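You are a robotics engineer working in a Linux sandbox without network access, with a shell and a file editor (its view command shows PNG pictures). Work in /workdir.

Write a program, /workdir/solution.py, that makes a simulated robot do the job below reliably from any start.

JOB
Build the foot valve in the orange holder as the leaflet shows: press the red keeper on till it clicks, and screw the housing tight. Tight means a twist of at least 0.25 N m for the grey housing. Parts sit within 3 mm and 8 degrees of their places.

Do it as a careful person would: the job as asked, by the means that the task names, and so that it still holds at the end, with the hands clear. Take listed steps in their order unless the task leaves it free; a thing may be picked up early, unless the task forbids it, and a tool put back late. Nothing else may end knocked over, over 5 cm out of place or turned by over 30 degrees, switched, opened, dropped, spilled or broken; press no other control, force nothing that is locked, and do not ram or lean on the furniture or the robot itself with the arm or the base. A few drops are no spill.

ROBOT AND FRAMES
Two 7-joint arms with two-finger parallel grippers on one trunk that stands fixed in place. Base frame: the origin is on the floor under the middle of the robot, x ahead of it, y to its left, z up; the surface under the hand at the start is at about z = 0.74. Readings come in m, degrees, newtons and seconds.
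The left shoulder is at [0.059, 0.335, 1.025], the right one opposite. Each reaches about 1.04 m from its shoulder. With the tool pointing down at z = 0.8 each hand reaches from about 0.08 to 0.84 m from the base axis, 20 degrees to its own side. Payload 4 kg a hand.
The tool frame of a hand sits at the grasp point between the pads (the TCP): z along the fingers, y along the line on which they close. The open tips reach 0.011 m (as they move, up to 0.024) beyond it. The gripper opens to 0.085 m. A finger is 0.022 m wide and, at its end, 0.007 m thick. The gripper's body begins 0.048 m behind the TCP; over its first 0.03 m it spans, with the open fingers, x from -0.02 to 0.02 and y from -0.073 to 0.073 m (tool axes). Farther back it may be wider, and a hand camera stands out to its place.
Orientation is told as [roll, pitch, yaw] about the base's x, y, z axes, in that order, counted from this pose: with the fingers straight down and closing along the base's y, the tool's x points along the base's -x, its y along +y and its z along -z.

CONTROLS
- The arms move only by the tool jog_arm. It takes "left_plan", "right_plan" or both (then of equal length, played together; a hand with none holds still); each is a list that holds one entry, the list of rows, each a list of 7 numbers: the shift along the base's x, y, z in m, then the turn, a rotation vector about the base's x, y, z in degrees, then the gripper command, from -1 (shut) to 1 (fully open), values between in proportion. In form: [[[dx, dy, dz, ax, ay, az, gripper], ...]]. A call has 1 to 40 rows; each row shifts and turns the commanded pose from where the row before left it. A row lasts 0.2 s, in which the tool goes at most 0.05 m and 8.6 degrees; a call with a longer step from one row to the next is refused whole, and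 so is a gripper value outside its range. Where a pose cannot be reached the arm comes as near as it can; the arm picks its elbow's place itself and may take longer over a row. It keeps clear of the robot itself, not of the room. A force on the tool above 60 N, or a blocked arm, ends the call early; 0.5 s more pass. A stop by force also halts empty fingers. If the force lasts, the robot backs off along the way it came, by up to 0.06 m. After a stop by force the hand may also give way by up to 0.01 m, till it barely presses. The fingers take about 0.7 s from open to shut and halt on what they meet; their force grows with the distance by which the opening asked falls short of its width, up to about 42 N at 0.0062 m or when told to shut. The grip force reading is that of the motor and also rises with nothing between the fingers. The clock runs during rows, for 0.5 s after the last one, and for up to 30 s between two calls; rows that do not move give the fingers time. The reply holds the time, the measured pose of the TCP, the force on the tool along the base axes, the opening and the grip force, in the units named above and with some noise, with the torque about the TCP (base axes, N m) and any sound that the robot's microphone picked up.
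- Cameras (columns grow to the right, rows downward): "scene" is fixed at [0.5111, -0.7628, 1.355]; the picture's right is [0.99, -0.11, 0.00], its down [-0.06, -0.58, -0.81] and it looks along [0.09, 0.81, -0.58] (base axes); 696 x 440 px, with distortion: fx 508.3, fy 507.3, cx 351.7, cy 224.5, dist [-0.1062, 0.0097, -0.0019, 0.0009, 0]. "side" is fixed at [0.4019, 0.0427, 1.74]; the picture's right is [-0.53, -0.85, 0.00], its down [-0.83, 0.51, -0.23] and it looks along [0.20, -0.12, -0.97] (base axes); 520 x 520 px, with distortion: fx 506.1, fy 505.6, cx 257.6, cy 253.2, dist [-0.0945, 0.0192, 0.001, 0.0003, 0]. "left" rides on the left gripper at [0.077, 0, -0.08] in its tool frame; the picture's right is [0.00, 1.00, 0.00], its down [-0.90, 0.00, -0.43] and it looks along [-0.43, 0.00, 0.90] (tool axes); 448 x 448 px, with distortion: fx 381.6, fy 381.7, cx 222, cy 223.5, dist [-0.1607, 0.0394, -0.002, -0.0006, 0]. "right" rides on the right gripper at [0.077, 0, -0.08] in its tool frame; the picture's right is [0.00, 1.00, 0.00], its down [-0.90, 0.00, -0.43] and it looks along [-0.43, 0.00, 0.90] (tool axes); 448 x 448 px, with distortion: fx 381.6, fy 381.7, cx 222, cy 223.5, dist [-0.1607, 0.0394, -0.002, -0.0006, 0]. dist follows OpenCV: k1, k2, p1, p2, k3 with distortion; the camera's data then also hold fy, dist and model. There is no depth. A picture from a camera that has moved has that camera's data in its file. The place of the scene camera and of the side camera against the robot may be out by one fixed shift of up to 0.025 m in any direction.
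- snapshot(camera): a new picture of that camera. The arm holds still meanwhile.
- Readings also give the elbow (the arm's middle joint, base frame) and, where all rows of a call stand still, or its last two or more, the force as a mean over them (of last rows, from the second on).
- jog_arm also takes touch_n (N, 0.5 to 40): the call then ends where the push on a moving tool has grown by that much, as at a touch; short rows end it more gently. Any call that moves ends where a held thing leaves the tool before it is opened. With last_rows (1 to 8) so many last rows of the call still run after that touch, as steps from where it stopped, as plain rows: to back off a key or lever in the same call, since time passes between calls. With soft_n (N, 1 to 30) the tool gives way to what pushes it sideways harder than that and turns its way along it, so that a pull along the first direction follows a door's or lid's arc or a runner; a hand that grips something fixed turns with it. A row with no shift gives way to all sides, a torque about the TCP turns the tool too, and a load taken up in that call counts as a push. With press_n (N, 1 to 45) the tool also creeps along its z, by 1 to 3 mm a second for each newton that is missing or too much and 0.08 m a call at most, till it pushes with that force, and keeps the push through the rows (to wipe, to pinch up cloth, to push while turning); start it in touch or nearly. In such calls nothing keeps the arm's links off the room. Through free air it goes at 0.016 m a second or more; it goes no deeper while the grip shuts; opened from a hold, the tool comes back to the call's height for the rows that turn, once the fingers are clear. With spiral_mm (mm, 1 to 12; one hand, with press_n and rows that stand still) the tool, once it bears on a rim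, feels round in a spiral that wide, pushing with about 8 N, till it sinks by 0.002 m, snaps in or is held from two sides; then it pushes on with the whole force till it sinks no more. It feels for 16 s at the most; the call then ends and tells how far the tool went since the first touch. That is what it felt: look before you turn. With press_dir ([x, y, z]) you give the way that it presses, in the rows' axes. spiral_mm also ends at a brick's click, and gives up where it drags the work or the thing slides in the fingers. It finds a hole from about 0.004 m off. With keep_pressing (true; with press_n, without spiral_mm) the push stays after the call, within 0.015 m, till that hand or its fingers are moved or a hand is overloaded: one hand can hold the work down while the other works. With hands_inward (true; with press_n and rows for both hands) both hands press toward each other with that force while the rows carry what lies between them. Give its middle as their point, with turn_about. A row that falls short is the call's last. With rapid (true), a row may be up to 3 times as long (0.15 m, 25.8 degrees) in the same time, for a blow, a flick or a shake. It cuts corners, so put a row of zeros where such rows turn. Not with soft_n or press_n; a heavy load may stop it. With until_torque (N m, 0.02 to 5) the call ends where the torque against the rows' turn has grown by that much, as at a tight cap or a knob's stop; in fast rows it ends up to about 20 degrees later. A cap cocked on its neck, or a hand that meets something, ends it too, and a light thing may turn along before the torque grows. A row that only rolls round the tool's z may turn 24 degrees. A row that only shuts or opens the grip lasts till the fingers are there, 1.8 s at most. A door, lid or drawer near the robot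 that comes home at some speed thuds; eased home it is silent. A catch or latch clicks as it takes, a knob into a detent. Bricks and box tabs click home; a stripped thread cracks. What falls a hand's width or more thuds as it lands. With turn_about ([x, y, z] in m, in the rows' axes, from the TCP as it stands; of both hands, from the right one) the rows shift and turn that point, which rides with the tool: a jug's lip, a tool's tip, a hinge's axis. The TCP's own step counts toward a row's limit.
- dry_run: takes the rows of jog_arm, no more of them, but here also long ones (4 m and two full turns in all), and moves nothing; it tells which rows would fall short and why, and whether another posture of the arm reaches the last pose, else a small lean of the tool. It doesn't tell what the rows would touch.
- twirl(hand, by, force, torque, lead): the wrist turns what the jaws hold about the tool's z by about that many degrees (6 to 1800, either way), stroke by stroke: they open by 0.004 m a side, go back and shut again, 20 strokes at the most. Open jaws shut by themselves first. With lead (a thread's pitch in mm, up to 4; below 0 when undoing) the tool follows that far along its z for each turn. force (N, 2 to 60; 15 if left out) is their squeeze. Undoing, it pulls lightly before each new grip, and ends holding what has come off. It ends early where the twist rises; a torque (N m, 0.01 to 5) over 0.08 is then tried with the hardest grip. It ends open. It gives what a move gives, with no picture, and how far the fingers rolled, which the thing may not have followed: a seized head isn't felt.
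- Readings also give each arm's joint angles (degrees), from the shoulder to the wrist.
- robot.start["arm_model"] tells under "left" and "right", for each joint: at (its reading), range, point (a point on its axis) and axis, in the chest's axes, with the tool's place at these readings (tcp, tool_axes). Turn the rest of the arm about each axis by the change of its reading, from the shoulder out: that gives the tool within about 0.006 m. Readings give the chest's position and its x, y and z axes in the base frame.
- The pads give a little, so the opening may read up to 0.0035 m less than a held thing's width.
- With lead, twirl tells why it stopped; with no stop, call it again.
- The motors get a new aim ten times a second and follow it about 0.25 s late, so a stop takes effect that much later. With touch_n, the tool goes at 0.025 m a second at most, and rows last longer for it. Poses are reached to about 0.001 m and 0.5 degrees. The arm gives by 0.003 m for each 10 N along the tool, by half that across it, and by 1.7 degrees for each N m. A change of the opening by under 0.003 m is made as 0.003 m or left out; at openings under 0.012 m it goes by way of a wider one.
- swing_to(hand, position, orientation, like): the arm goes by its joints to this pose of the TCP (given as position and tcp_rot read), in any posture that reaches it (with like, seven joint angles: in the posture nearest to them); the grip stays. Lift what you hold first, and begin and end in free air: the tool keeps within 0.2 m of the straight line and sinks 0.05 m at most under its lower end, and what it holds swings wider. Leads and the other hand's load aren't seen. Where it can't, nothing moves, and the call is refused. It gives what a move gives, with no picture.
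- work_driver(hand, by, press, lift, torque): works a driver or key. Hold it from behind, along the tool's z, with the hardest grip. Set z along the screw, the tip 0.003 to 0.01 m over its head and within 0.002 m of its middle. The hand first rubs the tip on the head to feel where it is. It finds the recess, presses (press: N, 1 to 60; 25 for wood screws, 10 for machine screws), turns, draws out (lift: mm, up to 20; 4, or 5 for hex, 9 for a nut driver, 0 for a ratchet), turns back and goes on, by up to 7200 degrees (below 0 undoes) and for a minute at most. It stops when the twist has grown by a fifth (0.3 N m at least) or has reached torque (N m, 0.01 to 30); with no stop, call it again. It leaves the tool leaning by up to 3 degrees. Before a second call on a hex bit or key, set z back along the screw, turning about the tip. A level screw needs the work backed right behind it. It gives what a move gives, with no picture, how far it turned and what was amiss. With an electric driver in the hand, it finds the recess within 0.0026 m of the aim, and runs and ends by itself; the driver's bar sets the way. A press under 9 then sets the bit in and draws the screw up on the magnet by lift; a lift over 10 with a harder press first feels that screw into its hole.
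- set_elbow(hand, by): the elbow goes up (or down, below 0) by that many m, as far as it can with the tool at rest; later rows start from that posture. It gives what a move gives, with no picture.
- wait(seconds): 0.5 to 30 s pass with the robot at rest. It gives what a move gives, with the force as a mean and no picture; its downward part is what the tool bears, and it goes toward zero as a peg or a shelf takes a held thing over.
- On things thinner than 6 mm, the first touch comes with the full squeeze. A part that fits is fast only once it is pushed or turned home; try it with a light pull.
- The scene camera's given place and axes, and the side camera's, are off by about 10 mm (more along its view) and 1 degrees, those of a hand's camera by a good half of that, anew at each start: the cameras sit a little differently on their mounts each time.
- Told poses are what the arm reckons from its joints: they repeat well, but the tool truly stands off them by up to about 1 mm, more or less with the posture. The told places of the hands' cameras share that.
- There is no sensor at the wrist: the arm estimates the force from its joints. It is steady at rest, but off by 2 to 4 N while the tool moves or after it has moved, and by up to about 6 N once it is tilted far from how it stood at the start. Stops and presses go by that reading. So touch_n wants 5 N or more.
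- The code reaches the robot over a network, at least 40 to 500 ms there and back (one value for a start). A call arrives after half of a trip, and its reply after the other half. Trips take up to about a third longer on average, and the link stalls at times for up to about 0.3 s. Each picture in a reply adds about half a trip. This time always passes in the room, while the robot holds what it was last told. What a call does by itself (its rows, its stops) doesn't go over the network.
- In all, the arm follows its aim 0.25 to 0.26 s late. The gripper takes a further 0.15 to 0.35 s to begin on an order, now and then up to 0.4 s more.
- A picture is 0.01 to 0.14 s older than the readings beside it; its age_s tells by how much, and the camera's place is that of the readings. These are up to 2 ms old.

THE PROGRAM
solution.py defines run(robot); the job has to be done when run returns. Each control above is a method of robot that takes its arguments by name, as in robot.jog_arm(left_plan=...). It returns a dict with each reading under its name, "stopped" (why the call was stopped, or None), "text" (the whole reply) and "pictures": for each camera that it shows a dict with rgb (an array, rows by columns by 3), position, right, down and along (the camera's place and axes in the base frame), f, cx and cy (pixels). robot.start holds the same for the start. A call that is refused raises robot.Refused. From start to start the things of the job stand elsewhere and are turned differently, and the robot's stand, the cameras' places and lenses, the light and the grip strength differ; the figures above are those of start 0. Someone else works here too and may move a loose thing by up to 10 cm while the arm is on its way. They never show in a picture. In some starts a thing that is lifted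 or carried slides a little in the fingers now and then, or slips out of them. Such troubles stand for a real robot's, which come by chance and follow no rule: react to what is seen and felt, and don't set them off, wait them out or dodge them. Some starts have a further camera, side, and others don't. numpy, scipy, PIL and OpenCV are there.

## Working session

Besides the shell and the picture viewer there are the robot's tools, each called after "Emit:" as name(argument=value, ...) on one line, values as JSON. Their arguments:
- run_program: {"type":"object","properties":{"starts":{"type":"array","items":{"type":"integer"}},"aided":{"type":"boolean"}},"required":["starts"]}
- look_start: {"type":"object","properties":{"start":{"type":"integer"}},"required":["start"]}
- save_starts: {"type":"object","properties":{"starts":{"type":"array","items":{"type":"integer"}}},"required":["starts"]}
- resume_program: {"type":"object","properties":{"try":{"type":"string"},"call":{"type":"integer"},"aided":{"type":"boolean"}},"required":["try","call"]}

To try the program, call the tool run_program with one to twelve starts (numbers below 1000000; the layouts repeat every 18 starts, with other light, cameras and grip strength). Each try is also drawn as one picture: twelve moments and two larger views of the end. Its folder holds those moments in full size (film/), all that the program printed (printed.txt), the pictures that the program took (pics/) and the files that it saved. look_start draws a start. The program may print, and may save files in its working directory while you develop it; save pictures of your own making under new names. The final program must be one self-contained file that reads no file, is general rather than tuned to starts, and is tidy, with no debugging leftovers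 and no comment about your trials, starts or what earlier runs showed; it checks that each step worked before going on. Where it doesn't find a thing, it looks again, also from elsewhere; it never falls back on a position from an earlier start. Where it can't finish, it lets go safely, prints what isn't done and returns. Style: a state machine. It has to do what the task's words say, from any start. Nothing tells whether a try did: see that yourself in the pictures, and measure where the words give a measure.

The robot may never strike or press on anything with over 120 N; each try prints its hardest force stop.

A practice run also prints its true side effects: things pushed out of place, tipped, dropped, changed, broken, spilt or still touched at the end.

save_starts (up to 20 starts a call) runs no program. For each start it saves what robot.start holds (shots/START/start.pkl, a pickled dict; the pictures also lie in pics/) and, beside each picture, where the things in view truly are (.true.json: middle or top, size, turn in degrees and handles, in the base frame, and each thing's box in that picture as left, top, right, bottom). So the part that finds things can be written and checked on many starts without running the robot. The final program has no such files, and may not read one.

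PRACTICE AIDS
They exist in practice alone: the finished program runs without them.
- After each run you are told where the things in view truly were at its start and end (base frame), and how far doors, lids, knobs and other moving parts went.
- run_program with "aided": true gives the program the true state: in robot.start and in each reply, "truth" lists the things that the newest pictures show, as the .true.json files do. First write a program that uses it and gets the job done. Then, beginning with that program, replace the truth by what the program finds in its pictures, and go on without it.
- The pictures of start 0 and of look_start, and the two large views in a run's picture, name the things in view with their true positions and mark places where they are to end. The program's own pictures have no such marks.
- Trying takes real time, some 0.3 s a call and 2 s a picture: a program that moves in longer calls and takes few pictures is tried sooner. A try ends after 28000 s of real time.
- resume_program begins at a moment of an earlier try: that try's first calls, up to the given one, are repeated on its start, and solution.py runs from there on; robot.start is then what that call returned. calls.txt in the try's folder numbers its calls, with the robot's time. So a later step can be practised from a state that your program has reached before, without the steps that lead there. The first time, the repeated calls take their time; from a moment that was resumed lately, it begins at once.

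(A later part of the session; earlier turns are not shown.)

```bash
cd /workdir; cat dev/p6_job.py
```

```text
# ---------------------------------------------------------------- the job

SQUEEZE = 4.5 * MM                # how far under a part's width the fingers are told to go
PRESSES = (28, 38, 45)            # N on the keeper, till it clicks
TORQUE, THREAD_PITCH = 0.4, 2.0
PROBES = ((0, 0), (0, 0), (1, 0), (-1, 0), (0, 1), (0, -1), (2, 0), (-2, 0))
STATIONS = ((0.44, 0.33, -25), (0.67, 0.33, -25), (0.67, 0.1, -25), (0.44, 0.1, -25))      # x, y and lean
OUTSKIRTS = ((0.36, 0.08, 0), (0.36, 0.28, 0), (0.36, 0.48, 0), (0.46, 0.52, -25), (0.67, 0.52, -25))
UPRIGHT = 7                       # degrees by which a part in its place may lean
PATIENCE = 20                     # setbacks and changes of grip that one part may take


class State(Enum):
    SURVEY = auto()
    CALIBRATE = auto()
    TAKE_STOCK = auto()
    LOCATE = auto()
    PICK = auto()
    SET_DOWN = auto()
    INSERT = auto()
    SCREW = auto()
    INSPECT = auto()
    CLICK = auto()
    NEXT_PART = auto()
    LOSE = auto()
    RECOVER = auto()
    FINISH = auto()
    END = auto()


class Job:
    """The state machine. Each state is the method of its name, which returns the next state."""

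    def __init__(self, robot):
        self.bench = Bench()
        self.setbacks = (Setback, robot.Refused, ValueError, ArithmeticError, cv2.error)
        self.hands = [Hand(robot, name) for name in ('left', 'right')]
        self.todo, self.state = list(PARTS), State.SURVEY
        self.surveys, self.views = 0, []
        self.grasp, self.trying = None, None
        self.detours, self.misses, self.vain_picks = 0, 0, 0
        self.threaded, self.tight = False, False

    @property
    def part(self):
        return self.todo[0]

    def run(self):
        while self.state is not State.END:
            self.trying = None
            try:
                self.state = getattr(self, self.state.name.lower())()
            except self.setbacks as setback:
                self.state = self.after(setback)
            if self.detours > PATIENCE and self.state is not State.END:
                self.state = State.FINISH

    def after(self, setback):
        print(f'Setback with the {self.part.name}: {setback}')
        self.detours += 1
        slipped = isinstance(setback, Slipped) and self.grasp
        if self.trying and (self.state is State.PICK or not slipped):
            hand, pose = self.trying
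            hand.failed.append(pose)
        if self.state is State.PICK and self.part in self.bench.loose:
            self.vain_picks += 1
            if self.vain_picks % 4 == 0:
                self.bench.refute(self.part)
        return State.LOSE if slipped else State.RECOVER

    def planner(self):
        return Planner(self.bench, self.hands, self.part)

    # ------------------------------------------------------------ moving and looking

    def carries(self, hand):
        return self.grasp is not None and self.grasp.hand is hand

    def load(self, hand):
        """Points, in tool axes, that bound the hand and what it holds."""
        points = corners(hand_boxes(min(hand.asked, hand.opening), max(hand.asked, hand.opening))).reshape(-1, 3)
        return np.vstack([points, self.grasp.hold(self.part.shape.skin)]) if self.carries(hand) else points

    def aloft(self, hand, pose):
        low = self.carries(hand) and all(part in self.bench.loose for part in self.todo[1:])
        return self.bench.aloft(pose, self.load(hand), low)

    def lift_clear(self, hand):
        clear = self.aloft(hand, hand.aim)
        aside = self.bench.sidestep((hand.aim @ self.grasp.hold)(self.part.shape.skin)) if self.carries(hand) else 0
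        hand.follow([hand.within_reach(hand.aim.moved(aside + 0.015 * UP))], 5 * MM)
        hand.rise(max(0, clear.p[2] - hand.aim.p[2]), 0.012)

    def go(self, hand, goal):
        """Go to the goal over everything, by way of a fresh posture if the arm can't do so as it is."""
        step = 0.035 if not self.carries(hand) else 0.012 if self.grasp.grip.light else 0.025
        aloft = functools.partial(self.aloft, hand)
        poses = hand.route(goal, aloft, step)
        hindrance = hand.hindrance(poses)
        if hindrance and ('another posture' in hindrance or not self.carries(hand)):
            hand.follow(poses[:1], step)
            hand.rise(max(0, hand.home.p[2] - hand.aim.p[2]), step)
            hand.swing(hand.home)
            poses = hand.route(goal, aloft, step)
            hindrance = hand.hindrance(poses)
        if hindrance:
            raise Setback(f'the {hand.name} arm does not reach')
        hand.follow(poses, step)

    def travel(self, hand, goal):
        for other in self.hands:
            if other is not hand and np.linalg.norm(other.aim.p - other.home.p) > 0.02:
                self.go(other, other.home)
        self.go(hand, goal)

    def vantage(self, hands, point, distance, used=()):
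        """A hand and a pose from which its camera sees the point, in another way than from the used ones."""
        options, cover = [], [item for item in self.bench.cover()
                              if np.linalg.norm((item[0].shape.middle(item[1]) - point)[:2]) > 0.02]
        for hand, yaw, lean in itertools.product(hands, range(0, 360, 30), (25, 10, 0, -15, -30)):
            pose = tool_pose(point, yaw, lean)
            camera = pose @ hand.mount
            pose = pose.moved(point - distance * camera.axis - camera.p)
            lift = self.aloft(hand, pose).p - pose.p
            pose = pose.moved(camera.axis * lift[2] / camera.axis[2])
            strain = max(hand.strain(pose), 0.8)
            if strain < 0.95 and self.bench.before_leaflet(pose(self.load(hand))) > 0.02:
                novelty = min([2] + [min(1, angle(camera.axis, (other @ hand.mount).axis) / 35)
                                     + min(1, np.linalg.norm(rotvec(pose.R @ other.R.T)) / 120) for other in used])
                cost = (2 * strain + abs(lean) / 100 + hand.reluctance(pose) + np.linalg.norm(pose.p - hand.aim.p)
                        + hidden(point[None], pose(hand.mount.p), cover)[0] - novelty)
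                options.append((cost, hand, pose))
        if not options:
            raise Setback('there is no way to look at it')
        return min(options, key=lambda item: item[0])[1:]

    def study(self, point, distance, used=()):
        """Two views of the point from places side by side."""
        hand, pose = self.trying = self.vantage(self.hands, point, distance, used)
        self.travel(hand, pose)
        first = hand.look()
        sides = [pose.moved(side * 0.38 * distance * pose.R[:, 1]) for side in (1, -1)]
        self.go(hand, hand.within_reach(self.aloft(hand, min(sides, key=hand.strain))))
        self.trying = None
        return [first, hand.look()]

    def check_hold(self, view, felt=False):
        """See how the part sits between the fingers. False where it is only felt there."""
        grasp = self.grasp
        score, hold = in_hand(self.part, grasp.hold, grasp.grip, view, felt)
        if score < LIKELY:
            grasp.hand.jog([STILL])
        if not grasp.hand.pinches and (score < LIKELY or not grasp.grip.light):
            raise Slipped('it is not between the fingers')
        if score >= LIKELY:
            self.grasp = grasp._replace(hold=hold)
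        return score > 0.7 * LIKELY

    def let_go(self):
        grasp, self.grasp = self.grasp, None
        grasp.hand.grip(max(grasp.opening, grasp.hand.opening + 8 * MM))
        self.lift_clear(grasp.hand)

    # ------------------------------------------------------------ getting to know the bench

    def survey(self):
        """Photograph the table; each further time also its outskirts, and from somewhat other places."""
        stations = STATIONS + OUTSKIRTS if self.surveys else STATIONS
        shift = np.array([(0, 0, 0), (-0.02, -0.04, -0.02), (0.02, 0.04, 0.02)][self.surveys % 3])
        for hand in self.hands:
            if self.surveys:
                self.travel(hand, hand.home)
            hand.swing(hand.home)
        self.surveys, self.views = self.surveys + 1, []
        for hand, (x, y, lean) in itertools.product(self.hands, stations):
            self.travel(hand, hand.within_reach(tool_pose([x, hand.side * y, 1.0] + shift, 180, lean)))
            self.views.append((hand, hand.look()))
        return State.TAKE_STOCK if self.bench.built else State.CALIBRATE

    def calibrate(self):
        """Find the holder, and from several views of it how each camera really sits on its hand."""
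        views = [view for hand, view in self.views]
        self.bench.leaflet = find_leaflet(views)
        sighted = [(rating(HOLDER, pose, [view]), pose) for view in views if (pose := self.bench.find(HOLDER, [view]))]
        if not sighted:
            raise Setback('the holder is not found')
        holder = best_of(sighted)[1]
        own = {hand: [view for owner, view in self.views if owner is hand] for hand in self.hands}
        for hand in self.hands:
            used = []
            for distance in (0.19, 0.19, 0.26, 0.19, 0.26):
                self.trying = self.vantage([hand], holder.p, distance, used)
                used.append(self.trying[1])
                self.travel(hand, used[-1])
                own[hand].append(hand.look())
        holder, mounts = calibrate(holder, list(own.values()))
        for hand, mount in zip(self.hands, mounts):
            hand.mount = mount
            if rating(HOLDER, holder, [view.remounted(mount) for view in own[hand]]) < LIKELY:
                raise Setback(f'the {hand.name} camera does not agree on where the holder is')
        self.bench.built[HOLDER] = holder
        return State.TAKE_STOCK

    def take_stock(self):
        """Find the loose parts in the survey's pictures. One that is nowhere else may have fallen into its place."""
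        self.bench.find_all(self.todo, [view.remounted(hand.mount) for hand, view in self.views])
        if self.part not in self.bench.loose:
            self.bench.refuted.clear()
            self.bench.presume_built(self.part)
            self.detours += 1
            raise Setback('it is not found')
        return State.LOCATE

    def locate(self):
        """Look closely at the part, and farther round if it is not where it was."""
        part, bench = self.part, self.bench
        if part not in bench.loose:
            return State.SURVEY
        point, used = part.shape.middle(bench.loose[part]), []
        for _ in range(4):
            views = self.study(point, 0.3 if used else 0.21, used)
            if pose := bench.find(part, views, astray=self.detours > 0):
                bench.note(part, pose)
                point, former = part.shape.middle(pose), point
                if not used and np.linalg.norm(point - former) < 0.02:
                    return State.PICK
            elif used:
                break
            used = [] if pose else [views[0].tool]
        bench.refute(part)
        raise Setback('it is not where it seemed to be')

    # ------------------------------------------------------------ handling a part

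    def pick(self):
        """Go over the part, see that it is still there, and take it."""
        part, bench = self.part, self.bench
        rest, grasp = bench.loose[part], self.planner().pick()
        if not grasp:
            raise Setback('there is no way to take it')
        hand, tool = self.trying = grasp.hand, grasp.tool(rest)
        hand.grip(grasp.opening)
        height = rest(part.shape.skin)[:, 2].max() + 0.02 - tool(self.load(hand))[:, 2].min()
        self.travel(hand, hand.within_reach(tool.moved(UP * height)))
        view, cover = hand.look(), bench.cover(part)
        score, seen = confirm(part, Trace(view, part, rest, cover).search(2 * MM, UP)[1], [view], cover)
        if score < 0.8 * LIKELY or np.linalg.norm(part.shape.middle(seen) - part.shape.middle(rest)) > 5 * MM:
            raise Setback('it is not where it was')
        rest = bench.loose[part] = seen if angle(seen.axis, rest.axis) < 20 else rest
        tool = grasp.tool(rest)
        hand.follow([tool.moved(UP * (height - 0.012))], 0.01)
        hand.sink(height - 0.012)
        if hand.tool.p[2] > tool.p[2] + 2 * MM:
            raise Setback('the fingers met something on the way to it')
        self.close_on(grasp)
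        hold = hand.tool.inverse() @ rest
        self.grasp = grasp._replace(hold=hold.moved(Y * (grasp.hold.p[1] - hold.p[1])))
        del bench.loose[part]
        self.misses, self.vain_picks = 0, 0
        if part is HOUSING and bench.on_valve(rest.p) and (self.threaded or angle(rest.axis, UP) < UPRIGHT):
            return State.SCREW
        self.lift_clear(hand)
        return State.INSERT if self.check_hold(hand.look()) else State.SET_DOWN

    def close_on(self, grasp):
        """Shut the fingers on the part. A light grip only lasts across a part's narrowest width."""
        hand, width, rest = grasp.hand, grasp.grip.width * MM, self.bench.loose[self.part]
        if grasp.grip.light:
            poses = [rest.moved(0, rest.axis * spin) @ rest.inverse() @ hand.aim for spin in range(-15, 15, 5)]
            hand.feel_narrowest(poses, width - 3.5 * MM)
            held = hand.ease_grip()
        elif grasp.grip in self.part.grips and not grasp.grip.aside:
            hand.grip(width - SQUEEZE)
            held = -3 * MM < hand.opening - width < 2 * MM
        else:
            hand.grip(0)
            held = hand.opening > 2 * MM
        if not held:
            hand.grip(grasp.opening)
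            raise Setback('the fingers get no hold on it')

    def set_down(self):
        """Put the held part on a clear spot, from where it can be taken anew."""
        hand, part = self.grasp.hand, self.part
        tool = self.planner().setting_down(self.grasp)[1]
        if not tool:
            raise Setback('there is no way to put it down')
        self.trying, bottom = (hand, tool), tool(self.load(hand))[:, 2].min()
        self.travel(hand, tool.moved(0.03 * UP))
        margin = 6 * MM if self.check_hold(hand.look()) else 0.025
        held = tool @ self.grasp.hold
        if angle(held.axis, UP) < 10:
            tool = self.grasp.tool(Pose(held.p, align(held.axis, UP) @ held.R))
        tool = tool.moved(UP * (bottom - tool(self.load(hand))[:, 2].min()))
        hand.follow([tool.moved(UP * margin)], 0.01)
        hand.sink(margin + 4 * MM, step=2 * MM)
        self.bench.loose[part] = hand.tool @ self.grasp.hold
        self.bench.refuted.clear()
        self.detours += 1
        self.let_go()
        return State.LOCATE

    def lookout(self, tool):
        """A pose over the fitting pose from which the camera sees both the held part and its place."""
        hand, part, base = self.grasp.hand, self.part, self.part.fit.base
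        points = self.bench.built[base](base.shape.skin)
        points = points[points[:, 2] > points[:, 2].max() - 8 * MM]
        tool = tool.moved(UP * (self.aloft(hand, tool).p[2] - tool.p[2]))
        across = tool.R[:, 1]
        poses = [hand.within_reach(tool.moved(ahead * cross(UP, across) + aside * across))
                 for ahead, aside in itertools.product((0, -0.015, -0.03, -0.045, 0.03), (0, 0.03, -0.03))]

        def merit(pose):
            view = self.views[0][1].placed(pose, hand.opening, hand.mount)
            seen = view.shows(points) & ~hidden(points, view.camera.p, [(part, pose @ self.grasp.hold)])
            return seen.mean() - 4 * np.linalg.norm(pose.p - tool.p)

        return max(poses, key=merit)

    def aim(self, view):
        """The tool pose at which the held part meets its place, by a picture that shows them both."""
        hand, part, bench, fit = self.grasp.hand, self.part, self.bench, self.part.fit
        held, known = hand.tool @ self.grasp.hold, bench.built[fit.base]
        base = refine(fit.base, known, [view], bench.cover(fit.base) + [(part, held)], place=1.5,
                      tilt=1 if fit.base is SEAT else 0.01)
        entry = base @ known.inverse() @ bench.place_of(part, fit.entry)
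        axes = align(held.axis, UP) @ held.R
        if part.keyed:
            axes = turn(UP, wrap(heading(entry.R[:, 0]) - heading(axes[:, 0]), 60)) @ axes
        ahead, aside = np.array(PROBES[self.misses]) * MM
        across = hand.tool.R[:, 1]
        return self.grasp.tool(Pose(entry.p + ahead * cross(UP, across) + aside * across, axes))

    def caught(self):
        """Whether the hand holds the housing down on its thread, where lifting it would take the valve along."""
        hand, bench = self.grasp.hand, self.bench
        if self.part is not HOUSING or not bench.on_valve((hand.tool @ self.grasp.hold).p):
            return False
        self.check_hold(hand.look())
        return (hand.tool @ self.grasp.hold).p[2] < bench.place_of(HOUSING, HOUSING.fit.engaged).p[2]

    def insert(self):
        """Hold the part over its place, measure the one against the other, and lower it in."""
        hand, part, bench, fit = self.grasp.hand, self.part, self.bench, self.part.fit
        tool = self.planner().fitting(self.grasp)[1]
        if not tool or self.misses >= (3 if part.keyed else len(PROBES)):
            return State.SET_DOWN
        self.trying = hand, tool
        self.travel(hand, self.lookout(tool))
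        view = hand.look()
        if not self.check_hold(view, felt=self.misses > 0):
            return State.SET_DOWN
        if not bench.intact(view, [(part, hand.tool @ self.grasp.hold)]):
            self.detours += PATIENCE // 3
            raise Setback('the valve does not stand as it was built')
        tool = self.aim(view)
        over = tool.moved(UP * (hand.aim.p[2] - tool.p[2]))
        start = max(5 * MM, 3 * MM + (tool @ self.grasp.hold).p[2] - tool(self.load(hand))[:, 2].min())
        hand.follow([hand.within_reach(over), tool.moved(UP * start)], 0.01)
        if not hand.sink(start + 4 * MM, step=MM):
            hand.sink((fit.entry - fit.home - 1) * MM, step=2 * MM)
        if self.caught():
            return State.SCREW
        held = hand.tool @ self.grasp.hold
        if part is HOUSING or held.p[2] > bench.place_of(part, fit.engaged).p[2]:
            error = bench.place_of(part, fit.entry - 0.8).p[2] - held.p[2]
            if abs(error) < 2.5 * MM:
                self.grasp = self.grasp._replace(hold=hand.tool.inverse() @ held.moved(UP * error / 2))
            self.misses += 1
            self.lift_clear(hand)
            return State.INSERT
        bench.presume_built(part)
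        self.let_go()
        return State.INSPECT

    def screw(self):
        """Turn the housing down its thread till it resists with the full torque, twice over."""
        (hand, _, grip, _, opening), bench, fit = self.grasp, self.bench, HOUSING.fit
        self.grasp, self.threaded, self.tight, stops = None, True, False, 0
        bench.presume_built(HOUSING)
        neck = bench.place_of(HOUSING, fit.entry + grip.height - grip.depth)
        slid = hand.tool.p[2] - fingertip(grip.width * MM) - neck.p[2]
        if slid > 3 * MM:
            hand.grip(opening)
            hand.sink(slid)
        for _ in range(6):
            stops = stops + 1 if hand.twirl(1080, THREAD_PITCH, TORQUE) else 0
            self.tight = stops == 2
            if self.tight or hand.opening < grip.width * MM / 2:
                break
        hand.grip(opening)
        self.lift_clear(hand)
        return State.INSPECT

    def inspect(self):
        """See that the part sits in its place; look from elsewhere too before saying that it doesn't."""
        part, bench, fit, used = self.part, self.bench, self.part.fit, []
        home, cover = bench.place_of(part, fit.home), bench.cover(part)
        least = SURE + 0.25 * (part is DISC)      # the bare seat has much the disc's outline
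        for _ in range(2):
            views = self.study(part.shape.middle(home), 0.19, used)
            used.append(views[0].tool)
            guess = max((bench.place_of(part, height) for height in np.arange(fit.home, fit.entry + 2, 2)),
                        key=lambda pose: rating(part, pose, views, cover, MM))
            pose = refine(part, guess, views, cover, place=1, height=1.5, tilt=3)
            middle = part.shape.middle(pose)
            stands = rating(part, pose, views, cover) > least and angle(pose.axis, UP) < UPRIGHT
            if stands and part is HOUSING and not self.tight:
                break
            if stands and np.abs(middle - part.shape.middle(home)).max() < 2.9 * MM:
                bench.built[part] = Pose([*middle[:2], home.p[2]], align(pose.axis, UP) @ pose.R)
                return State.CLICK if part is KEEPER else State.NEXT_PART
        del bench.built[part]
        bench.loose[part] = pose
        if stands and part is HOUSING:
            self.detours += 2
            return State.PICK
        raise Setback('it is not fast in its place')

    def click(self):
        """Press the keeper home with the shut fingertips."""
        top = self.bench.built[KEEPER](UP * KEEPER.shape.height)
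        tools = [tool_pose(top + UP * fingertip(0), yaw) for yaw in range(0, 360, 30)]
        hand, tool = self.trying = min(itertools.product(self.hands, tools), key=lambda item: (
            item[0].effort(item[1]) + item[0].reluctance(item[1]) + item[0].strain(item[1])))
        hand.grip(0)
        self.travel(hand, tool.moved(8 * MM * UP))
        hand.sink(0.014, step=2 * MM)
        for force in PRESSES:
            hand.jog([STILL] * 8, press_n=force)
            if clicked := any('snap' in each.heard for each in self.hands):
                break
        hand.back_off()
        self.lift_clear(hand)
        if not clicked:
            raise Setback('it does not click')
        return State.NEXT_PART

    def next_part(self):
        self.todo.pop(0)
        self.detours, self.vain_picks, self.bench.refuted = 0, 0, []
        for hand in self.hands:
            hand.heard, hand.failed = '', []
        return State.LOCATE if self.todo else State.FINISH

    # ------------------------------------------------------------ trouble, and the end

    def lose(self):
        """After a slip, open the fingers and note where the part will be. It may have fallen into its place."""
        grasp, part, bench = self.grasp, self.part, self.bench
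        grasp.hand.jog([STILL] * 2)
        if not grasp.hand.pinches:
            self.grasp, bench.refuted = None, []
            place = part.shape.middle(grasp.hand.tool @ grasp.hold)
            if bench.on_valve(place, within=0.06):
                bench.presume_built(part)
            else:
                bench.loose[part] = part.shape.resting(place, TABLE)
            grasp.hand.grip(grasp.opening)
        return State.RECOVER

    def recover(self):
        """Get the hands clear, and take the work up where things now stand."""
        if self.grasp and self.caught():
            return State.SCREW
        for hand in self.hands:
            if self.aloft(hand, hand.aim).p[2] > hand.aim.p[2] + 5 * MM:
                self.lift_clear(hand)
        if self.grasp:
            return State.INSERT if self.check_hold(self.grasp.hand.look()) and self.detours % 2 else State.SET_DOWN
        return State.INSPECT if self.part in self.bench.built else State.LOCATE

    def put_away(self):
        """Set a held part down on a clear spot; where that fails, lower it where it is till it touches."""
        try:
            self.set_down()
        except self.setbacks:
            if self.grasp:
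                hand = self.grasp.hand
                hand.sink(hand.aim(self.load(hand))[:, 2].min() - TABLE)
                self.let_go()

    def finish(self):
        """Leave nothing in the hands, move them away and tell how far the job has got."""
        steps = [self.put_away] if self.grasp else []
        for step in steps + [functools.partial(self.go, hand, hand.home) for hand in self.hands]:
            try:
                step()
            except self.setbacks as setback:
                print(f'Setback while clearing away: {setback}')
        if self.todo:
            print('Not done: ' + ', '.join(part.name for part in self.todo))
        else:
            print('The foot valve is built: the keeper has clicked and the housing is tight.')
        return State.END


def run(robot):
    Job(robot).run()
```

```bash
cd /workdir; ls runs/054_start432 runs/054_start432/film; cat runs/054_start432/printed.txt | tail -30; cat dev/sum.py
```

```text
runs/054_start432:
calls.txt
film
film.png
log.pkl
pics
printed.txt
solution.py
trace.txt

runs/054_start432/film:
00_0s.png
01_35s.png
02_76s.png
03_147s.png
04_212s.png
05_325s.png
06_404s.png
07_556s.png
08_772s.png
09_971s.png
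10_1166s.png
11_1346s.png
Not done: flange, spring, keeper, o-ring, housing
import sys,glob,re
AB=dict(SURVEY='SV',CALIBRATE='CAL',TAKE_STOCK='TS',LOCATE='L',PICK='P',SET_DOWN='SD',INSERT='I',SCREW='SC',INSPECT='v',CLICK='C',NEXT_PART='',RECOVER='',LOSE='',FINISH='F')
for pat in sys.argv[1:]:
  for f in sorted(glob.glob('/workdir/runs/'+pat+'/trace.txt')):
    out=[];cur=None;last=''
    for l in open(f):
        m=re.match(r'(\S+)/(\w+) call (\d+) t (\d+)',l)
        if m:
            if m[1]!=cur: cur=m[1]; out.append('\n  '+cur[:4]+':')
            out.append(AB.get(m[2],m[2])); t=m[4]; st=m[2]
        elif l.startswith('## Setback'): out.append('<'+l.split(': ',1)[1].strip().replace('it ','').replace('the ','')[:34]+'>')
        elif l.startswith('## Not') or l.startswith('CRASH'): out.append('!!'+l.strip()[:60])
        elif 'FORCED' in l: out.append('FD')
        elif l.startswith('    plan'):
            w=l.split(); a=re.search(r'\[(.*)\]',l)[1].split(); out.append('(%s%s%s %d/%d φ%s)'%(w[1][0],w[3],'*' if 'makeshift' in l else '',float(a[1]),float(a[2]),w[-1]))
        elif l.startswith('    swing') and st!='SURVEY': out.append('SWING')
        elif l.startswith('    HELD'): out.append('HELD')
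        elif l.startswith('    find') and st=='LOCATE':
            e=re.search(r'err \[(.*)\] tilt (\d+)/(\S+)',l)
            if 'None' in l.split('true')[0]: out.append('none')
            elif e:
                d=max(abs(float(x)) for x in e[1].split())
                if d>2.5 or int(e[2])>3: out.append('[e%.0f t%s/%s]'%(d,e[2],e[3]))
    rows=' '.join(x for x in out if x).split('\n')[1:]
    rows=[r.strip() for r in rows if not re.fullmatch(r'\s*\S+ (SV CAL TS )?L P \(\S+ -?\d+/0 φ\d+\) I v( C)?\s*|\s*-: F\s*|\s*hous: L P \(\S+ \S+ φ\d+\) I SD L P \(\S+ \S+ φ\d+\) I SC v\s*',r)]
    print(f.split('/')[-2],'t',t,'|',' | '.join(r[:420] for r in rows))
```

```bash
cd /workdir; grep -n "flange" runs/054_start432/trace.txt | head -3; awk '/flange/{f=1} f' runs/054_start432/trace.txt | cut -c1-220 | head -90
```

```text
9:    find #17 flange ('1.51', [718.0, 3.0, 764.0], 0) 
53:    find #53 flange ('1.54', [718.0, 3.0, 764.0], 0) 
134:flange/LOCATE call 353 t 547 cpu 173
    find #17 flange ('1.51', [718.0, 3.0, 764.0], 0) 
    find #17 housing ('1.17', [758.0, -338.0, 766.0], 90) 
    find #17 seat ('1.48', [799.0, -115.0, 764.0], 0) 
    find #17 disc ('1.52', [592.0, 197.0, 761.0], 0) 
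    find #17 o-ring ('1.34', [590.0, 272.0, 761.0], 0) 
    find #17 spring ('1.16', [614.0, -216.0, 747.0], 0) 
strainer/LOCATE call 62 t 97 cpu 35
    find #19 strainer ('1.67', [502.0, -21.0, 769.0], 0) err [-0.6 -0.6 -0.3] tilt 0/0
strainer/PICK call 68 t 132 cpu 37
    plan left w 40.6  open 59 [185.8   0.    0. ] phi 0
## Setback with the strainer: it is not where it was
strainer/RECOVER call 74 t 147 cpu 39
strainer/LOCATE call 74 t 147 cpu 39
    find #22 strainer ('1.49', [549.0, -99.0, 769.0], 0) err [-0.6  0.3 -0.3] tilt 0/0
    find #24 strainer ('1.70', [550.0, -99.0, 769.0], 0) err [-0.4  0.1 -0.3] tilt 0/0
strainer/PICK call 86 t 156 cpu 51
    plan left w 40.6  open 59 [181.7   0.    0. ] phi 0
    sink False went 16.0 of 15.3 side [-0.3  0.4]  F [-0.6 -1.   1.9]
    closed 42.0 force 26.0 calls 1
    in-hand #26 1.52 [0.2 0.2 0.2] [-0.  -0.3 -0.6] err [-0.5  0.5 -0.3] tilt 0/0
strainer/INSERT call 96 t 179 cpu 54
    in-hand #27 1.55 [0. 0. 0.] [ 0.   0.1 -0.1] err [-0.2 -0.2 -0.4] tilt 0/0
    refine #27 holder 1.45 moved [-0.1 -0.3  0. ] at [-0.1 -0.3  0. ] tilt 0.0 
    FORCED DROP at [616.8  49.6 833.7]
## Setback with the strainer: it slipped from the fingers
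strainer/LOSE call 101 t 186 cpu 54
strainer/RECOVER call 103 t 190 cpu 54
strainer/INSPECT call 105 t 192 cpu 54
    refine #29 strainer 0.08 moved [ 0.1  0.2 -0.4] at [ 0.5 -0.1  7.6] tilt 0.9 err [-195.    94.5   22.3] tilt 1/82
    refine #31 strainer 0.12 moved [-0.3  0.4 -0.8] at [-0.7  0.9  7.2] tilt 1.3 err [-195.4   94.7   22. ] tilt 1/82
## Setback with the strainer: it is not fast in its place
strainer/RECOVER call 117 t 202 cpu 55
strainer/LOCATE call 117 t 202 cpu 55
    find #33 strainer None true [813. -44. 764.] 82
    find #35 strainer None true [813. -44. 764.] 82
## Setback with the strainer: it is not where it seemed to be
strainer/RECOVER call 129 t 214 cpu 56
strainer/LOCATE call 129 t 214 cpu 56
strainer/SURVEY call 129 t 214 cpu 56
    swing
    swing
strainer/TAKE_STOCK call 191 t 272 cpu 57
    find #53 keeper ('1.57', [720.0, -107.0, 764.0], 0) 
    find #53 strainer ('1.65', [812.0, -43.0, 764.0], 82) 
    find #53 flange ('1.54', [718.0, 3.0, 764.0], 0) 
    find #53 housing ('1.25', [758.0, -338.0, 766.0], 90) 
    find #53 seat ('1.49', [799.0, -114.0, 764.0], 0) 
    find #53 disc ('1.50', [592.0, 197.0, 761.0], 0) 
    find #53 o-ring ('1.36', [590.0, 272.0, 761.0], 0) 
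    find #53 spring ('1.22', [613.0, -216.0, 747.0], 0) 
strainer/LOCATE call 191 t 272 cpu 128
    find #55 strainer ('1.65', [812.0, -44.0, 764.0], 82) err [-1.2  0.3 -0.2] tilt 82/82
strainer/PICK call 197 t 309 cpu 138
    plan left w 51  open 69 [197.3 -26.7  14.9] phi 55
    sink False went 51.7 of 50.3 side [-0.2 -0.1]  F [-0.5 -0.1  1.3]
    closed 50.8 force 16.8 calls 1
    in-hand #57 1.70 [-1.1  0.1  2.2] [25.1  3.  17.1] err [-0.5  0.3 -1.3] tilt 85/84
strainer/INSERT call 209 t 346 cpu 143
strainer/SET_DOWN call 209 t 346 cpu 143
    in-hand #58 1.43 [-0.1  0.2 -0.1] [-0.  -0.8 -0.4] err [-0.4 -0.6  0.1] tilt 12/12
    sink True went 5.8 of 10.0 side [ 0.4 -0. ] bottom -5.7 F [-0.8 -0.4  2.6]
strainer/LOCATE call 217 t 360 cpu 144
    find #60 strainer ('1.72', [455.0, 43.0, 769.0], 0) err [ 0.4 -0.4 -0.3] tilt 0/0
strainer/PICK call 223 t 365 cpu 154
    plan left w 40.6  open 59 [244.6   0.   -0. ] phi 0
    sink False went 14.9 of 15.3 side [ 0.1 -0.4]  F [0.4 0.1 2.1]
    closed 40.4 force 21.1 calls 1
    in-hand #62 1.55 [-0.  0. -0.] [ 0.  -0.6  0.3] err [-0.6 -0.9 -0.7] tilt 1/0
strainer/INSERT call 233 t 388 cpu 156
    in-hand #63 1.61 [-0.1 -0.  -0. ] [-0.1  0.5 -0.1] err [ 0.1 -0.5 -0.5] tilt 0/0
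    refine #63 holder 1.45 moved [ 0.1 -0.2  0. ] at [ 0.1 -0.2  0. ] tilt 0.0 
    sink False went 9.1 of 9.0 side [0.7 0. ] bottom 6.0 F [-0.1 -0.9  0.7]
    sink False went 6.2 of 9.0 side [ 0.6 -0.2] bottom -0.1 F [-1.4  0.3  3.9]
strainer/INSPECT call 242 t 404 cpu 157
    refine #65 strainer 1.78 moved [0.8 0.2 0.3] at [0.7 0.7 0.4] tilt 1.1 err [0.7 0.5 0.1] tilt 1/0
strainer/NEXT_PART call 248 t 407 cpu 157
seat/LOCATE call 248 t 407 cpu 157
    find #67 seat ('1.34', [798.0, -114.0, 764.0], 0) err [ 0.4  0.1 -0.1] tilt 0/0
seat/PICK call 254 t 414 cpu 159
    plan right w 6  open 24 [195. -15.   0.] phi 15
    sink False went 29.8 of 31.0 side [-0.2  0.4]  F [ 0.5  0.3 -0.1]
    closed 6.0 force 42.5 calls 1
    in-hand #69 0.89 [-0.  -0.1 -0. ] [0.1 0.5 0.2] err [-0.8 -0.  -0. ] tilt 1/0
seat/INSERT call 266 t 439 cpu 160
    in-hand #70 1.11 [0.  0.1 0. ] [-0.1  0.1 -0.4] err [-1.5 -0.3 -0.5] tilt 0/1
    refine #70 strainer 1.55 moved [-1.  -0.4 -0. ] at [-0.3 -0.1 -0. ] tilt 0.0 err [-0.4  0.2 -0.3] tilt 0/0
    sink False went 8.4 of 9.0 side [ 0.8 -0.1] bottom 54.7 F [-0.2  0.3 -0.1]
    sink False went 2.2 of 5.0 side [0.5 0.2] bottom 51.9 F [-1.2 -1.1  3.9]
seat/INSPECT call 275 t 455 cpu 161
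    refine #72 seat 1.45 moved [-0.7 -0.3 -3.7] at [-0.3  0.2 52.3] tilt 1.2 err [-1.  -0.8  0.1] tilt 1/0
```

View /workdir/runs/054_start432/film.png

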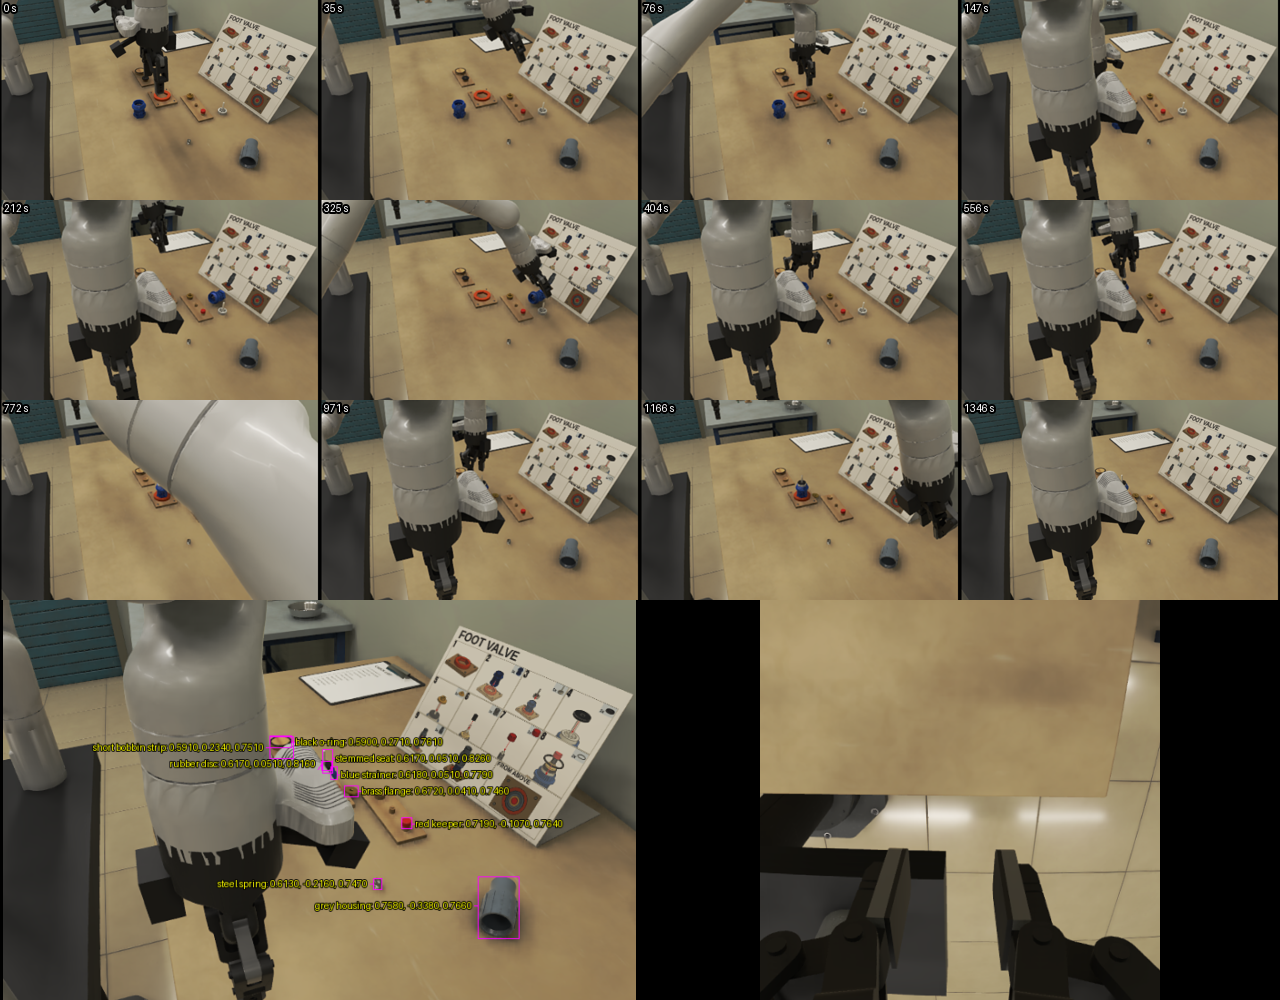

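```bash
cd /workdir; sed -n '134,215p' runs/054_start432/trace.txt | cut -c1-200; cat /tmp/v.py
```

```text
flange/LOCATE call 353 t 547 cpu 173
    find #91 flange ('1.69', [718.0, 3.0, 764.0], 0) err [ 0.3  0.2 -0. ] tilt 0/0
flange/PICK call 359 t 552 cpu 175
    plan right w 13.8  open 32 [195. -10.  -0.] phi 10
    sink False went 13.5 of 13.5 side [-1.4  0.8]  F [ 0.1  0.2 -0.6]
    closed 13.9 force 20.1 calls 1
    in-hand #93 1.75 [-0.3 -0.1 -0.2] [ 0.  -0.7  0.1] err [-1.3  0.2  0.3] tilt 1/0
flange/INSERT call 371 t 575 cpu 176
    FORCED DROP at [598.5  45.2 899.5]
## Setback with the flange: it slipped from the fingers
flange/LOSE call 374 t 579 cpu 176
flange/RECOVER call 376 t 582 cpu 176
flange/INSPECT call 376 t 582 cpu 176
    refine #95 flange 0.29 moved [ 0.7 -0.1  0.1] at [ 0.8 -0.1 71.1] tilt 0.8 err [-53.3   9.2  80.1] tilt 1/169
    refine #97 flange 0.21 moved [-0.5  0.  -0.2] at [-0.4 -0.  68.8] tilt 0.4 err [-54.5   9.3  77.8] tilt 0/169
## Setback with the flange: it is not fast in its place
flange/RECOVER call 388 t 593 cpu 178
flange/LOCATE call 388 t 593 cpu 178
    find #99 flange ('1.56', [671.0, 42.0, 745.0], 169) err [-0.8  0.6 -0.8] tilt 169/169
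    find #101 flange ('1.56', [671.0, 42.0, 746.0], 168) err [-0.9  0.7 -0.2] tilt 168/169
flange/PICK call 400 t 606 cpu 188
## Setback with the flange: there is no way to take it
flange/RECOVER call 400 t 606 cpu 196
flange/LOCATE call 400 t 606 cpu 196
    find #103 flange ('1.55', [671.0, 42.0, 745.0], 168) err [-0.7  1.  -0.8] tilt 168/169
flange/PICK call 406 t 623 cpu 202
## Setback with the flange: there is no way to take it
flange/RECOVER call 406 t 623 cpu 209
flange/LOCATE call 406 t 623 cpu 209
    find #105 flange ('1.31', [675.0, 46.0, 745.0], 0) err [ 2.6  5.1 -1. ] tilt 0/169
flange/PICK call 412 t 640 cpu 215
## Setback with the flange: there is no way to take it
flange/RECOVER call 412 t 640 cpu 226
flange/LOCATE call 412 t 640 cpu 226
    find #107 flange ('1.56', [671.0, 41.0, 746.0], 168) err [-1.   0.3  0.2] tilt 168/169
flange/PICK call 418 t 660 cpu 231
## Setback with the flange: there is no way to take it
flange/RECOVER call 418 t 660 cpu 239
flange/LOCATE call 418 t 660 cpu 239
flange/SURVEY call 418 t 660 cpu 239
    swing
    swing
flange/TAKE_STOCK call 482 t 732 cpu 240
    find #125 keeper ('1.56', [720.0, -107.0, 764.0], 0) 
    find #125 flange None 
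    find #125 housing ('1.27', [759.0, -338.0, 766.0], 90) 
    find #125 o-ring ('1.31', [590.0, 272.0, 761.0], 0) 
    find #125 spring ('1.04', [614.0, -216.0, 747.0], 0) 
    find #125 flange ('0.89', [472.0, -656.0, 748.0], 135) 
flange/LOCATE call 482 t 732 cpu 286
    find #127 flange None true [672.  41. 746.] 169
    find #129 flange None true [672.  41. 746.] 169
## Setback with the flange: it is not where it seemed to be
flange/RECOVER call 494 t 774 cpu 286
flange/LOCATE call 494 t 774 cpu 286
flange/SURVEY call 494 t 774 cpu 286
    swing
    swing
flange/TAKE_STOCK call 558 t 832 cpu 287
    find #147 keeper ('1.52', [719.0, -107.0, 764.0], 0) 
    find #147 flange None 
    find #147 housing ('1.19', [758.0, -338.0, 766.0], 90) 
    find #147 o-ring ('1.37', [590.0, 272.0, 761.0], 0) 
    find #147 spring ('1.05', [613.0, -216.0, 747.0], 0) 
    find #147 flange None 
## Setback with the flange: it is not found
flange/RECOVER call 558 t 832 cpu 338
flange/INSPECT call 558 t 832 cpu 338
    refine #149 flange 0.25 moved [ 0.  -0.  -0.2] at [ 0.1 -0.1 68.8] tilt 1.2 err [-53.9   9.2  77.8] tilt 1/169
    refine #151 flange 0.20 moved [-0.2  0.4 -0.6] at [-0.1  0.3 74.4] tilt 0.2 err [-54.1   9.6  83.4] tilt 0/169
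## Setback with the flange: it is not fast in its place
flange/RECOVER call 572 t 878 cpu 339
flange/LOCATE call 572 t 878 cpu 339
    find #153 flange ('1.36', [672.0, 41.0, 745.0], 172) err [ 0.4  0.3 -1.1] tilt 172/169
    find #155 flange ('1.31', [673.0, 41.0, 745.0], 180) err [ 0.6  0.3 -1. ] tilt 180/169
flange/PICK call 584 t 892 cpu 351
## Setback with the flange: there is no way to take it
flange/RECOVER call 584 t 892 cpu 364
flange/LOCATE call 584 t 892 cpu 364
    find #157 flange ('1.30', [673.0, 41.0, 745.0], 180) err [ 0.5  0.2 -1. ] tilt 180/169
flange/PICK call 590 t 914 cpu 369
## Setback with the flange: there is no way to take it
exec(open('/workdir/dev/logs.py').read())
S=shots(sys.argv[1]); ims=[label(cv2.imdecode(S[int(k)]._p['rgb'],1).copy(),k+' '+S[int(k)].tag) for k in sys.argv[2:]]
while len(ims)%3: ims.append(ims[0]*0)
cv2.imwrite('/tmp/v.png',np.vstack([np.hstack(ims[i:i+3]) for i in range(0,len(ims),3)])[...,::-1])
```

```bash
cd /workdir; cat dev/p1_shapes.py; cat dev/logs.py
```

```text
# ---------------------------------------------------------------- the parts' shapes

class Shape:
    """A turned solid. Its section is a loop of (radius, height[, is hexagonal]) in mm."""

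    def __init__(self, section):
        corners = np.array([(*corner, 0)[:3] for corner in section], float) * [MM, MM, 1]
        self.section = corners
        self.radius, self.height = corners[:, 0].max(), corners[:, 1].max()
        self.bulk, self.long = math.hypot(self.radius, self.height / 2), self.height > 0.04
        loop = np.vstack([
            np.linspace(a, b, math.ceil(np.hypot(*(b - a)[:2]) / (2.5 * MM)), endpoint=False)
            for a, b in zip(corners, np.roll(corners, -1, 0))])
        around = np.linspace(0, 2 * np.pi, 72 if self.radius > 10 * MM else 36, endpoint=False)
        radii = loop[:, :1] * (1 + loop[:, 2:] * self._hex_bulge(around))
        mesh = np.dstack([radii * np.cos(around), radii * np.sin(around), loop[:, 1:2] + 0 * radii])
        ahead, beside = np.roll(mesh, -1, 0), np.roll(mesh, -1, 1)
        across = np.roll(ahead, -1, 1)
        normals = np.cross(beside - ahead, across - mesh)
        area = np.linalg.norm(normals, axis=2) / 2
        normals = unit(normals)
        chosen = np.searchsorted(np.cumsum(area), np.linspace(0.001, 0.999, 500) * area.sum())
        self.skin = ((mesh + ahead + beside + across) / 4).reshape(-1, 3)[chosen]
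        self.skin_normals = normals.reshape(-1, 3)[chosen]
        ends = np.vstack([beside, ahead]).reshape(-1, 3)
        starts = np.vstack([mesh, mesh]).reshape(-1, 3)
        sides = np.stack([np.vstack([normals, normals]).reshape(-1, 3),
                          np.vstack([np.roll(normals, 1, 0), np.roll(normals, 1, 1)]).reshape(-1, 3)])
        length = np.linalg.norm(ends - starts, axis=1)
        real = (length > 1e-5) & (np.linalg.norm(sides, axis=2).min(0) > 0.5)
        self.middles, self.tangents = ((starts + ends) / 2)[real], unit(ends - starts)[real]
        self.lengths, self.sides = length[real], sides[:, real]
        self.outward = unit(self.sides.sum(0))
        self.creased = (self.sides[0] * self.sides[1]).sum(1) < 0.8

    @staticmethod
    def _hex_bulge(around):
        return 1 / np.cos(around % (np.pi / 3) - np.pi / 6) - 1

    def middle(self, pose):
        return pose(UP * self.height / 2)

    def lowest(self, pose):
        lean = math.hypot(*pose.axis[:2])
        return pose.p[2] + (self.section[:, 1] * pose.axis[2] - self.section[:, 0] * lean).min()

    def resting(self, place, level, tilt=0.0, azimuth=0.0):
        """The pose with its middle over the place, tipped toward the azimuth, on a surface at the level."""
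        pose = Pose(np.zeros(3), turn(UP, azimuth) @ turn(Y, tilt))
        return pose.moved([*(place - self.middle(pose))[:2], level - self.lowest(pose)])

    def nudged(self, pose, shift, spin=(0, 0, 0)):
        """The pose shifted, and turned about the shape's middle."""
        offset = self.middle(pose) - pose.p
        return pose.moved(shift + offset - turn(spin) @ offset, spin)

    def contains(self, points):
        radius, z = np.hypot(points[..., 0], points[..., 1]), points[..., 2]
        bulge = self._hex_bulge(np.arctan2(points[..., 1], points[..., 0]))
        inside = np.zeros(z.shape, bool)
        for (r0, z0, hex0), (r1, z1, hex1) in zip(self.section, np.roll(self.section, -1, 0)):
            if z0 != z1:
                wall = (r0 + (r1 - r0) * (z - z0) / (z1 - z0)) * (1 + hex0 * hex1 * bulge)
                inside ^= ((z0 > z) != (z1 > z)) & (radius < wall)
        return inside

    def blocks(self, points, directions):
        """Whether the rays from the points pass through the solid."""
        nearest = ((UP * self.height / 2 - points) * directions).sum(1, keepdims=True)
        first, last = np.maximum(nearest - self.bulk, 0), np.maximum(nearest + self.bulk, 0)
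        steps = first + (last - first) * np.linspace(0.01, 1, 30) ** 1.3
        return self.contains(points[:, None] + directions[:, None] * steps[..., None]).any(1)

    def edges(self, eye):
        """The edges seen from the eye, and which of them border on the background."""
        sight = unit(eye - self.middles)
        facing = (self.sides * sight).sum(2) > 0
        grazing = facing[0] != facing[1]
        index = np.flatnonzero(grazing | (self.creased & facing[0]))
        lifted = self.middles[index] + 0.3 * MM * self.outward[index]
        seen = ~self.blocks(lifted, sight[index])
        index, lifted = index[seen], lifted[seen]
        return index, grazing[index] & ~self.blocks(lifted, -sight[index])


def ring_section(radius, wall):
    around = np.radians(np.arange(-90, 270, 30))
    return [(radius + wall * math.cos(a), wall + wall * math.sin(a)) for a in around]


class Grip(NamedTuple):
    """A way to hold a part across its axis, in mm and degrees."""
    width: float
    height: float                 # of the spot that is held, over the part's bottom
    depth: float = 7              # how far the fingertips should go past that spot
    lean: float = 180             # how far they may lean from the axis when the part is fitted; -1: not at all
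    aside: float = 0              # how far the spot is off the axis
    light: bool = False           # the part gives way, and must be squeezed very little


class Fit(NamedTuple):
    """Where a part goes: on what, and the heights of its bottom over the holder's floor, in mm."""
    base: 'Part'
    entry: float                  # it meets the base
    engaged: float                # it may be let go
    home: float


class Part(NamedTuple):
    """A part: how it looks and rests, how to hold it and where it goes."""
    name: str
    colour: str
    shape: Shape
    rests: tuple = ((0, 0),)      # the tilts at which it lies still, each with how far from it it falls to it
    grips: tuple = ()
    fit: Fit = None
    keyed: bool = False

    @property
    def reversible(self):
        return self in (DISC, SPRING, O_RING)


HOLDER = Part(
    'holder', 'orange', Shape([(20.5, 0, 1), (33.7, 0), (33.7, 9.7), (21.3, 9.8, 1), (20.5, 9, 1)]), keyed=True)
STRAINER = Part(
    'strainer', 'blue',
    Shape([(0, 0), (20, 0, 1), (20, 11, 1), (19.9, 11), (19.9, 41.5), (25.5, 41.5), (25.5, 45.5),
           (20.3, 45.5), (20.3, 57.5), (17.5, 57.5), (17.5, 51.5), (14, 51.5), (14, 11), (0, 11)]),
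    ((0, 18), (82, 25), (180, 10)), (Grip(40.6, 55, 8, lean=30), Grip(51, 43.5, lean=0), Grip(39.8, 24, lean=-1)),
    Fit(HOLDER, 10, 3, 0), keyed=True)
SEAT = Part(
    'seat', 'white', Shape([(0, 0), (16.8, 0), (16.8, 11), (3, 11), (3, 46.7), (2, 47.7), (0, 47.7)]),
    ((0, 45), (90, 3), (111, 25)), (Grip(6, 35, 8), Grip(33.6, 5.5, lean=-1)), Fit(STRAINER, 58, 54.5, 52))
DISC = Part(
    'disc', 'black', Shape([(3.4, 0), (16, 0), (16, 4.3), (3.4, 4.3)]),
    ((0, 50),), (Grip(32, 3.3, 5.3, lean=20),), Fit(SEAT, 100, 80, 64))
FLANGE = Part(
    'flange', 'brass', Shape([(3.5, 0), (13.9, 0), (13.9, 3), (6.9, 3), (6.9, 10), (3.5, 10)]),
    ((0, 63), (135, 3), (180, 10)), (Grip(13.8, 8.8, 5, lean=20), Grip(27.8, 1.5, 5, lean=45)),
    Fit(SEAT, 100, 85, 69))
SPRING = Part(
    'spring', 'steel', Shape([(4.9, 0), (6, 0), (6, 14.5), (4.9, 14.5)]),
    ((0, 15), (90, 30)), (Grip(12, 8, 5),), Fit(SEAT, 100, 90, 79))
KEEPER = Part(
    'keeper', 'red', Shape([(3.2, 0), (8.9, 0), (8.9, 9.5), (0, 9.5), (0, 7), (3.2, 7)]),
    ((0, 40), (90, 12), (180, 30)), (Grip(17.8, 5.5, 6.5),), Fit(SEAT, 100, 98, 96))
O_RING = Part(
    'o-ring', 'black', Shape(ring_section(22.9, 1.9)),
    ((0, 10),), (Grip(49.6, 1.9, 10.9, lean=15, light=True), Grip(6.6, 1.9, 4, lean=-1, aside=21.5)),
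    Fit(STRAINER, 58, 62, 46))
HOUSING = Part(
    'housing', 'grey',
    Shape([(21.7, 0), (26.1, 0), (26.1, 48.5), (19, 60.5), (19, 84.7), (16, 84.7), (16, 60), (21.7, 48)]),
    ((0, 8), (90, 15), (180, 5)), (Grip(38, 73, 10, lean=0), Grip(52.2, 34, lean=-1)), Fit(STRAINER, 58, 61.5, 49))
PARTS = (STRAINER, SEAT, DISC, FLANGE, SPRING, KEEPER, O_RING, HOUSING)

PLATE, PLATE_TOP, SCREWS = np.array([0.09, 0.11]), TABLE + 10 * MM, np.array([0.035, 0.045])
STRIPS = {(DISC, O_RING): np.array([0.15, 0.06]), (FLANGE, KEEPER): np.array([0.165, 0.06])}
STRIP_TOP, BOBBIN_TOP = TABLE + 8 * MM, TABLE + 19 * MM
LEAFLET_LEAN, LEAFLET_WIDTH = math.radians(35), 0.42


exec(open('/workdir/dev/lib.py').read())
np.set_printoptions(precision=2,suppress=True,linewidth=180)
N={p.name:p for p in PARTS+(HOLDER,)}
class Shot:
    def __init__(s,l,run,k):
        s.tag,s.hand,s._p,s._t,s.opening,s._m,s.truth,w,g=l[:9]; s.run,s.k=run,k; s.more=l[9] if len(l)>9 else None
        s.part=N.get(s.tag.split('/')[0]); s.state=s.tag.split('/')[1]; s.tool=Pose(*s._t)
        s.built={N[n]:Pose(*p) for n,p in w['built'].items()}; s.loose={N[n]:Pose(*p) for n,p in w['loose'].items()}
        s.hold=g and Pose(g[0],g[1]); s.grip=g and Grip(*g[2])
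    def view(s): return View(dict(s._p,rgb=cv2.imdecode(s._p['rgb'],1)),s.tool,s.opening,Pose(*s._m))
    def true(s,part=None):
        for n,t in s.truth.items():
            if n.endswith((part or s.part).name): return t
    def bench(s):
        b=Bench(); b.built=dict(s.built)
        for p,at in s.loose.items(): b.note(p,at)
        if s.more:
            b.leaflet=s.more['leaflet'] and Pose(*s.more['leaflet']); b.bobbins={N[n]:p for n,p in s.more['bobbins'].items()}
            b.strips={[k for k in STRIPS if k[0].name==n][0]:Pose(*p) for n,p in s.more['strips'].items()}
        return b
def shots(run):
    d=glob.glob('/workdir/runs/'+run)[0]
    return [Shot(l,os.path.basename(d),k) for k,l in enumerate(pickle.load(open(d+'/log.pkl','rb')))]
def runs(pat): return sorted(os.path.basename(os.path.dirname(f)) for f in glob.glob('/workdir/runs/'+pat+'/log.pkl'))
def label(im,t): cv2.putText(im,t,(3,14),0,.45,(255,0,0),1); return im
```

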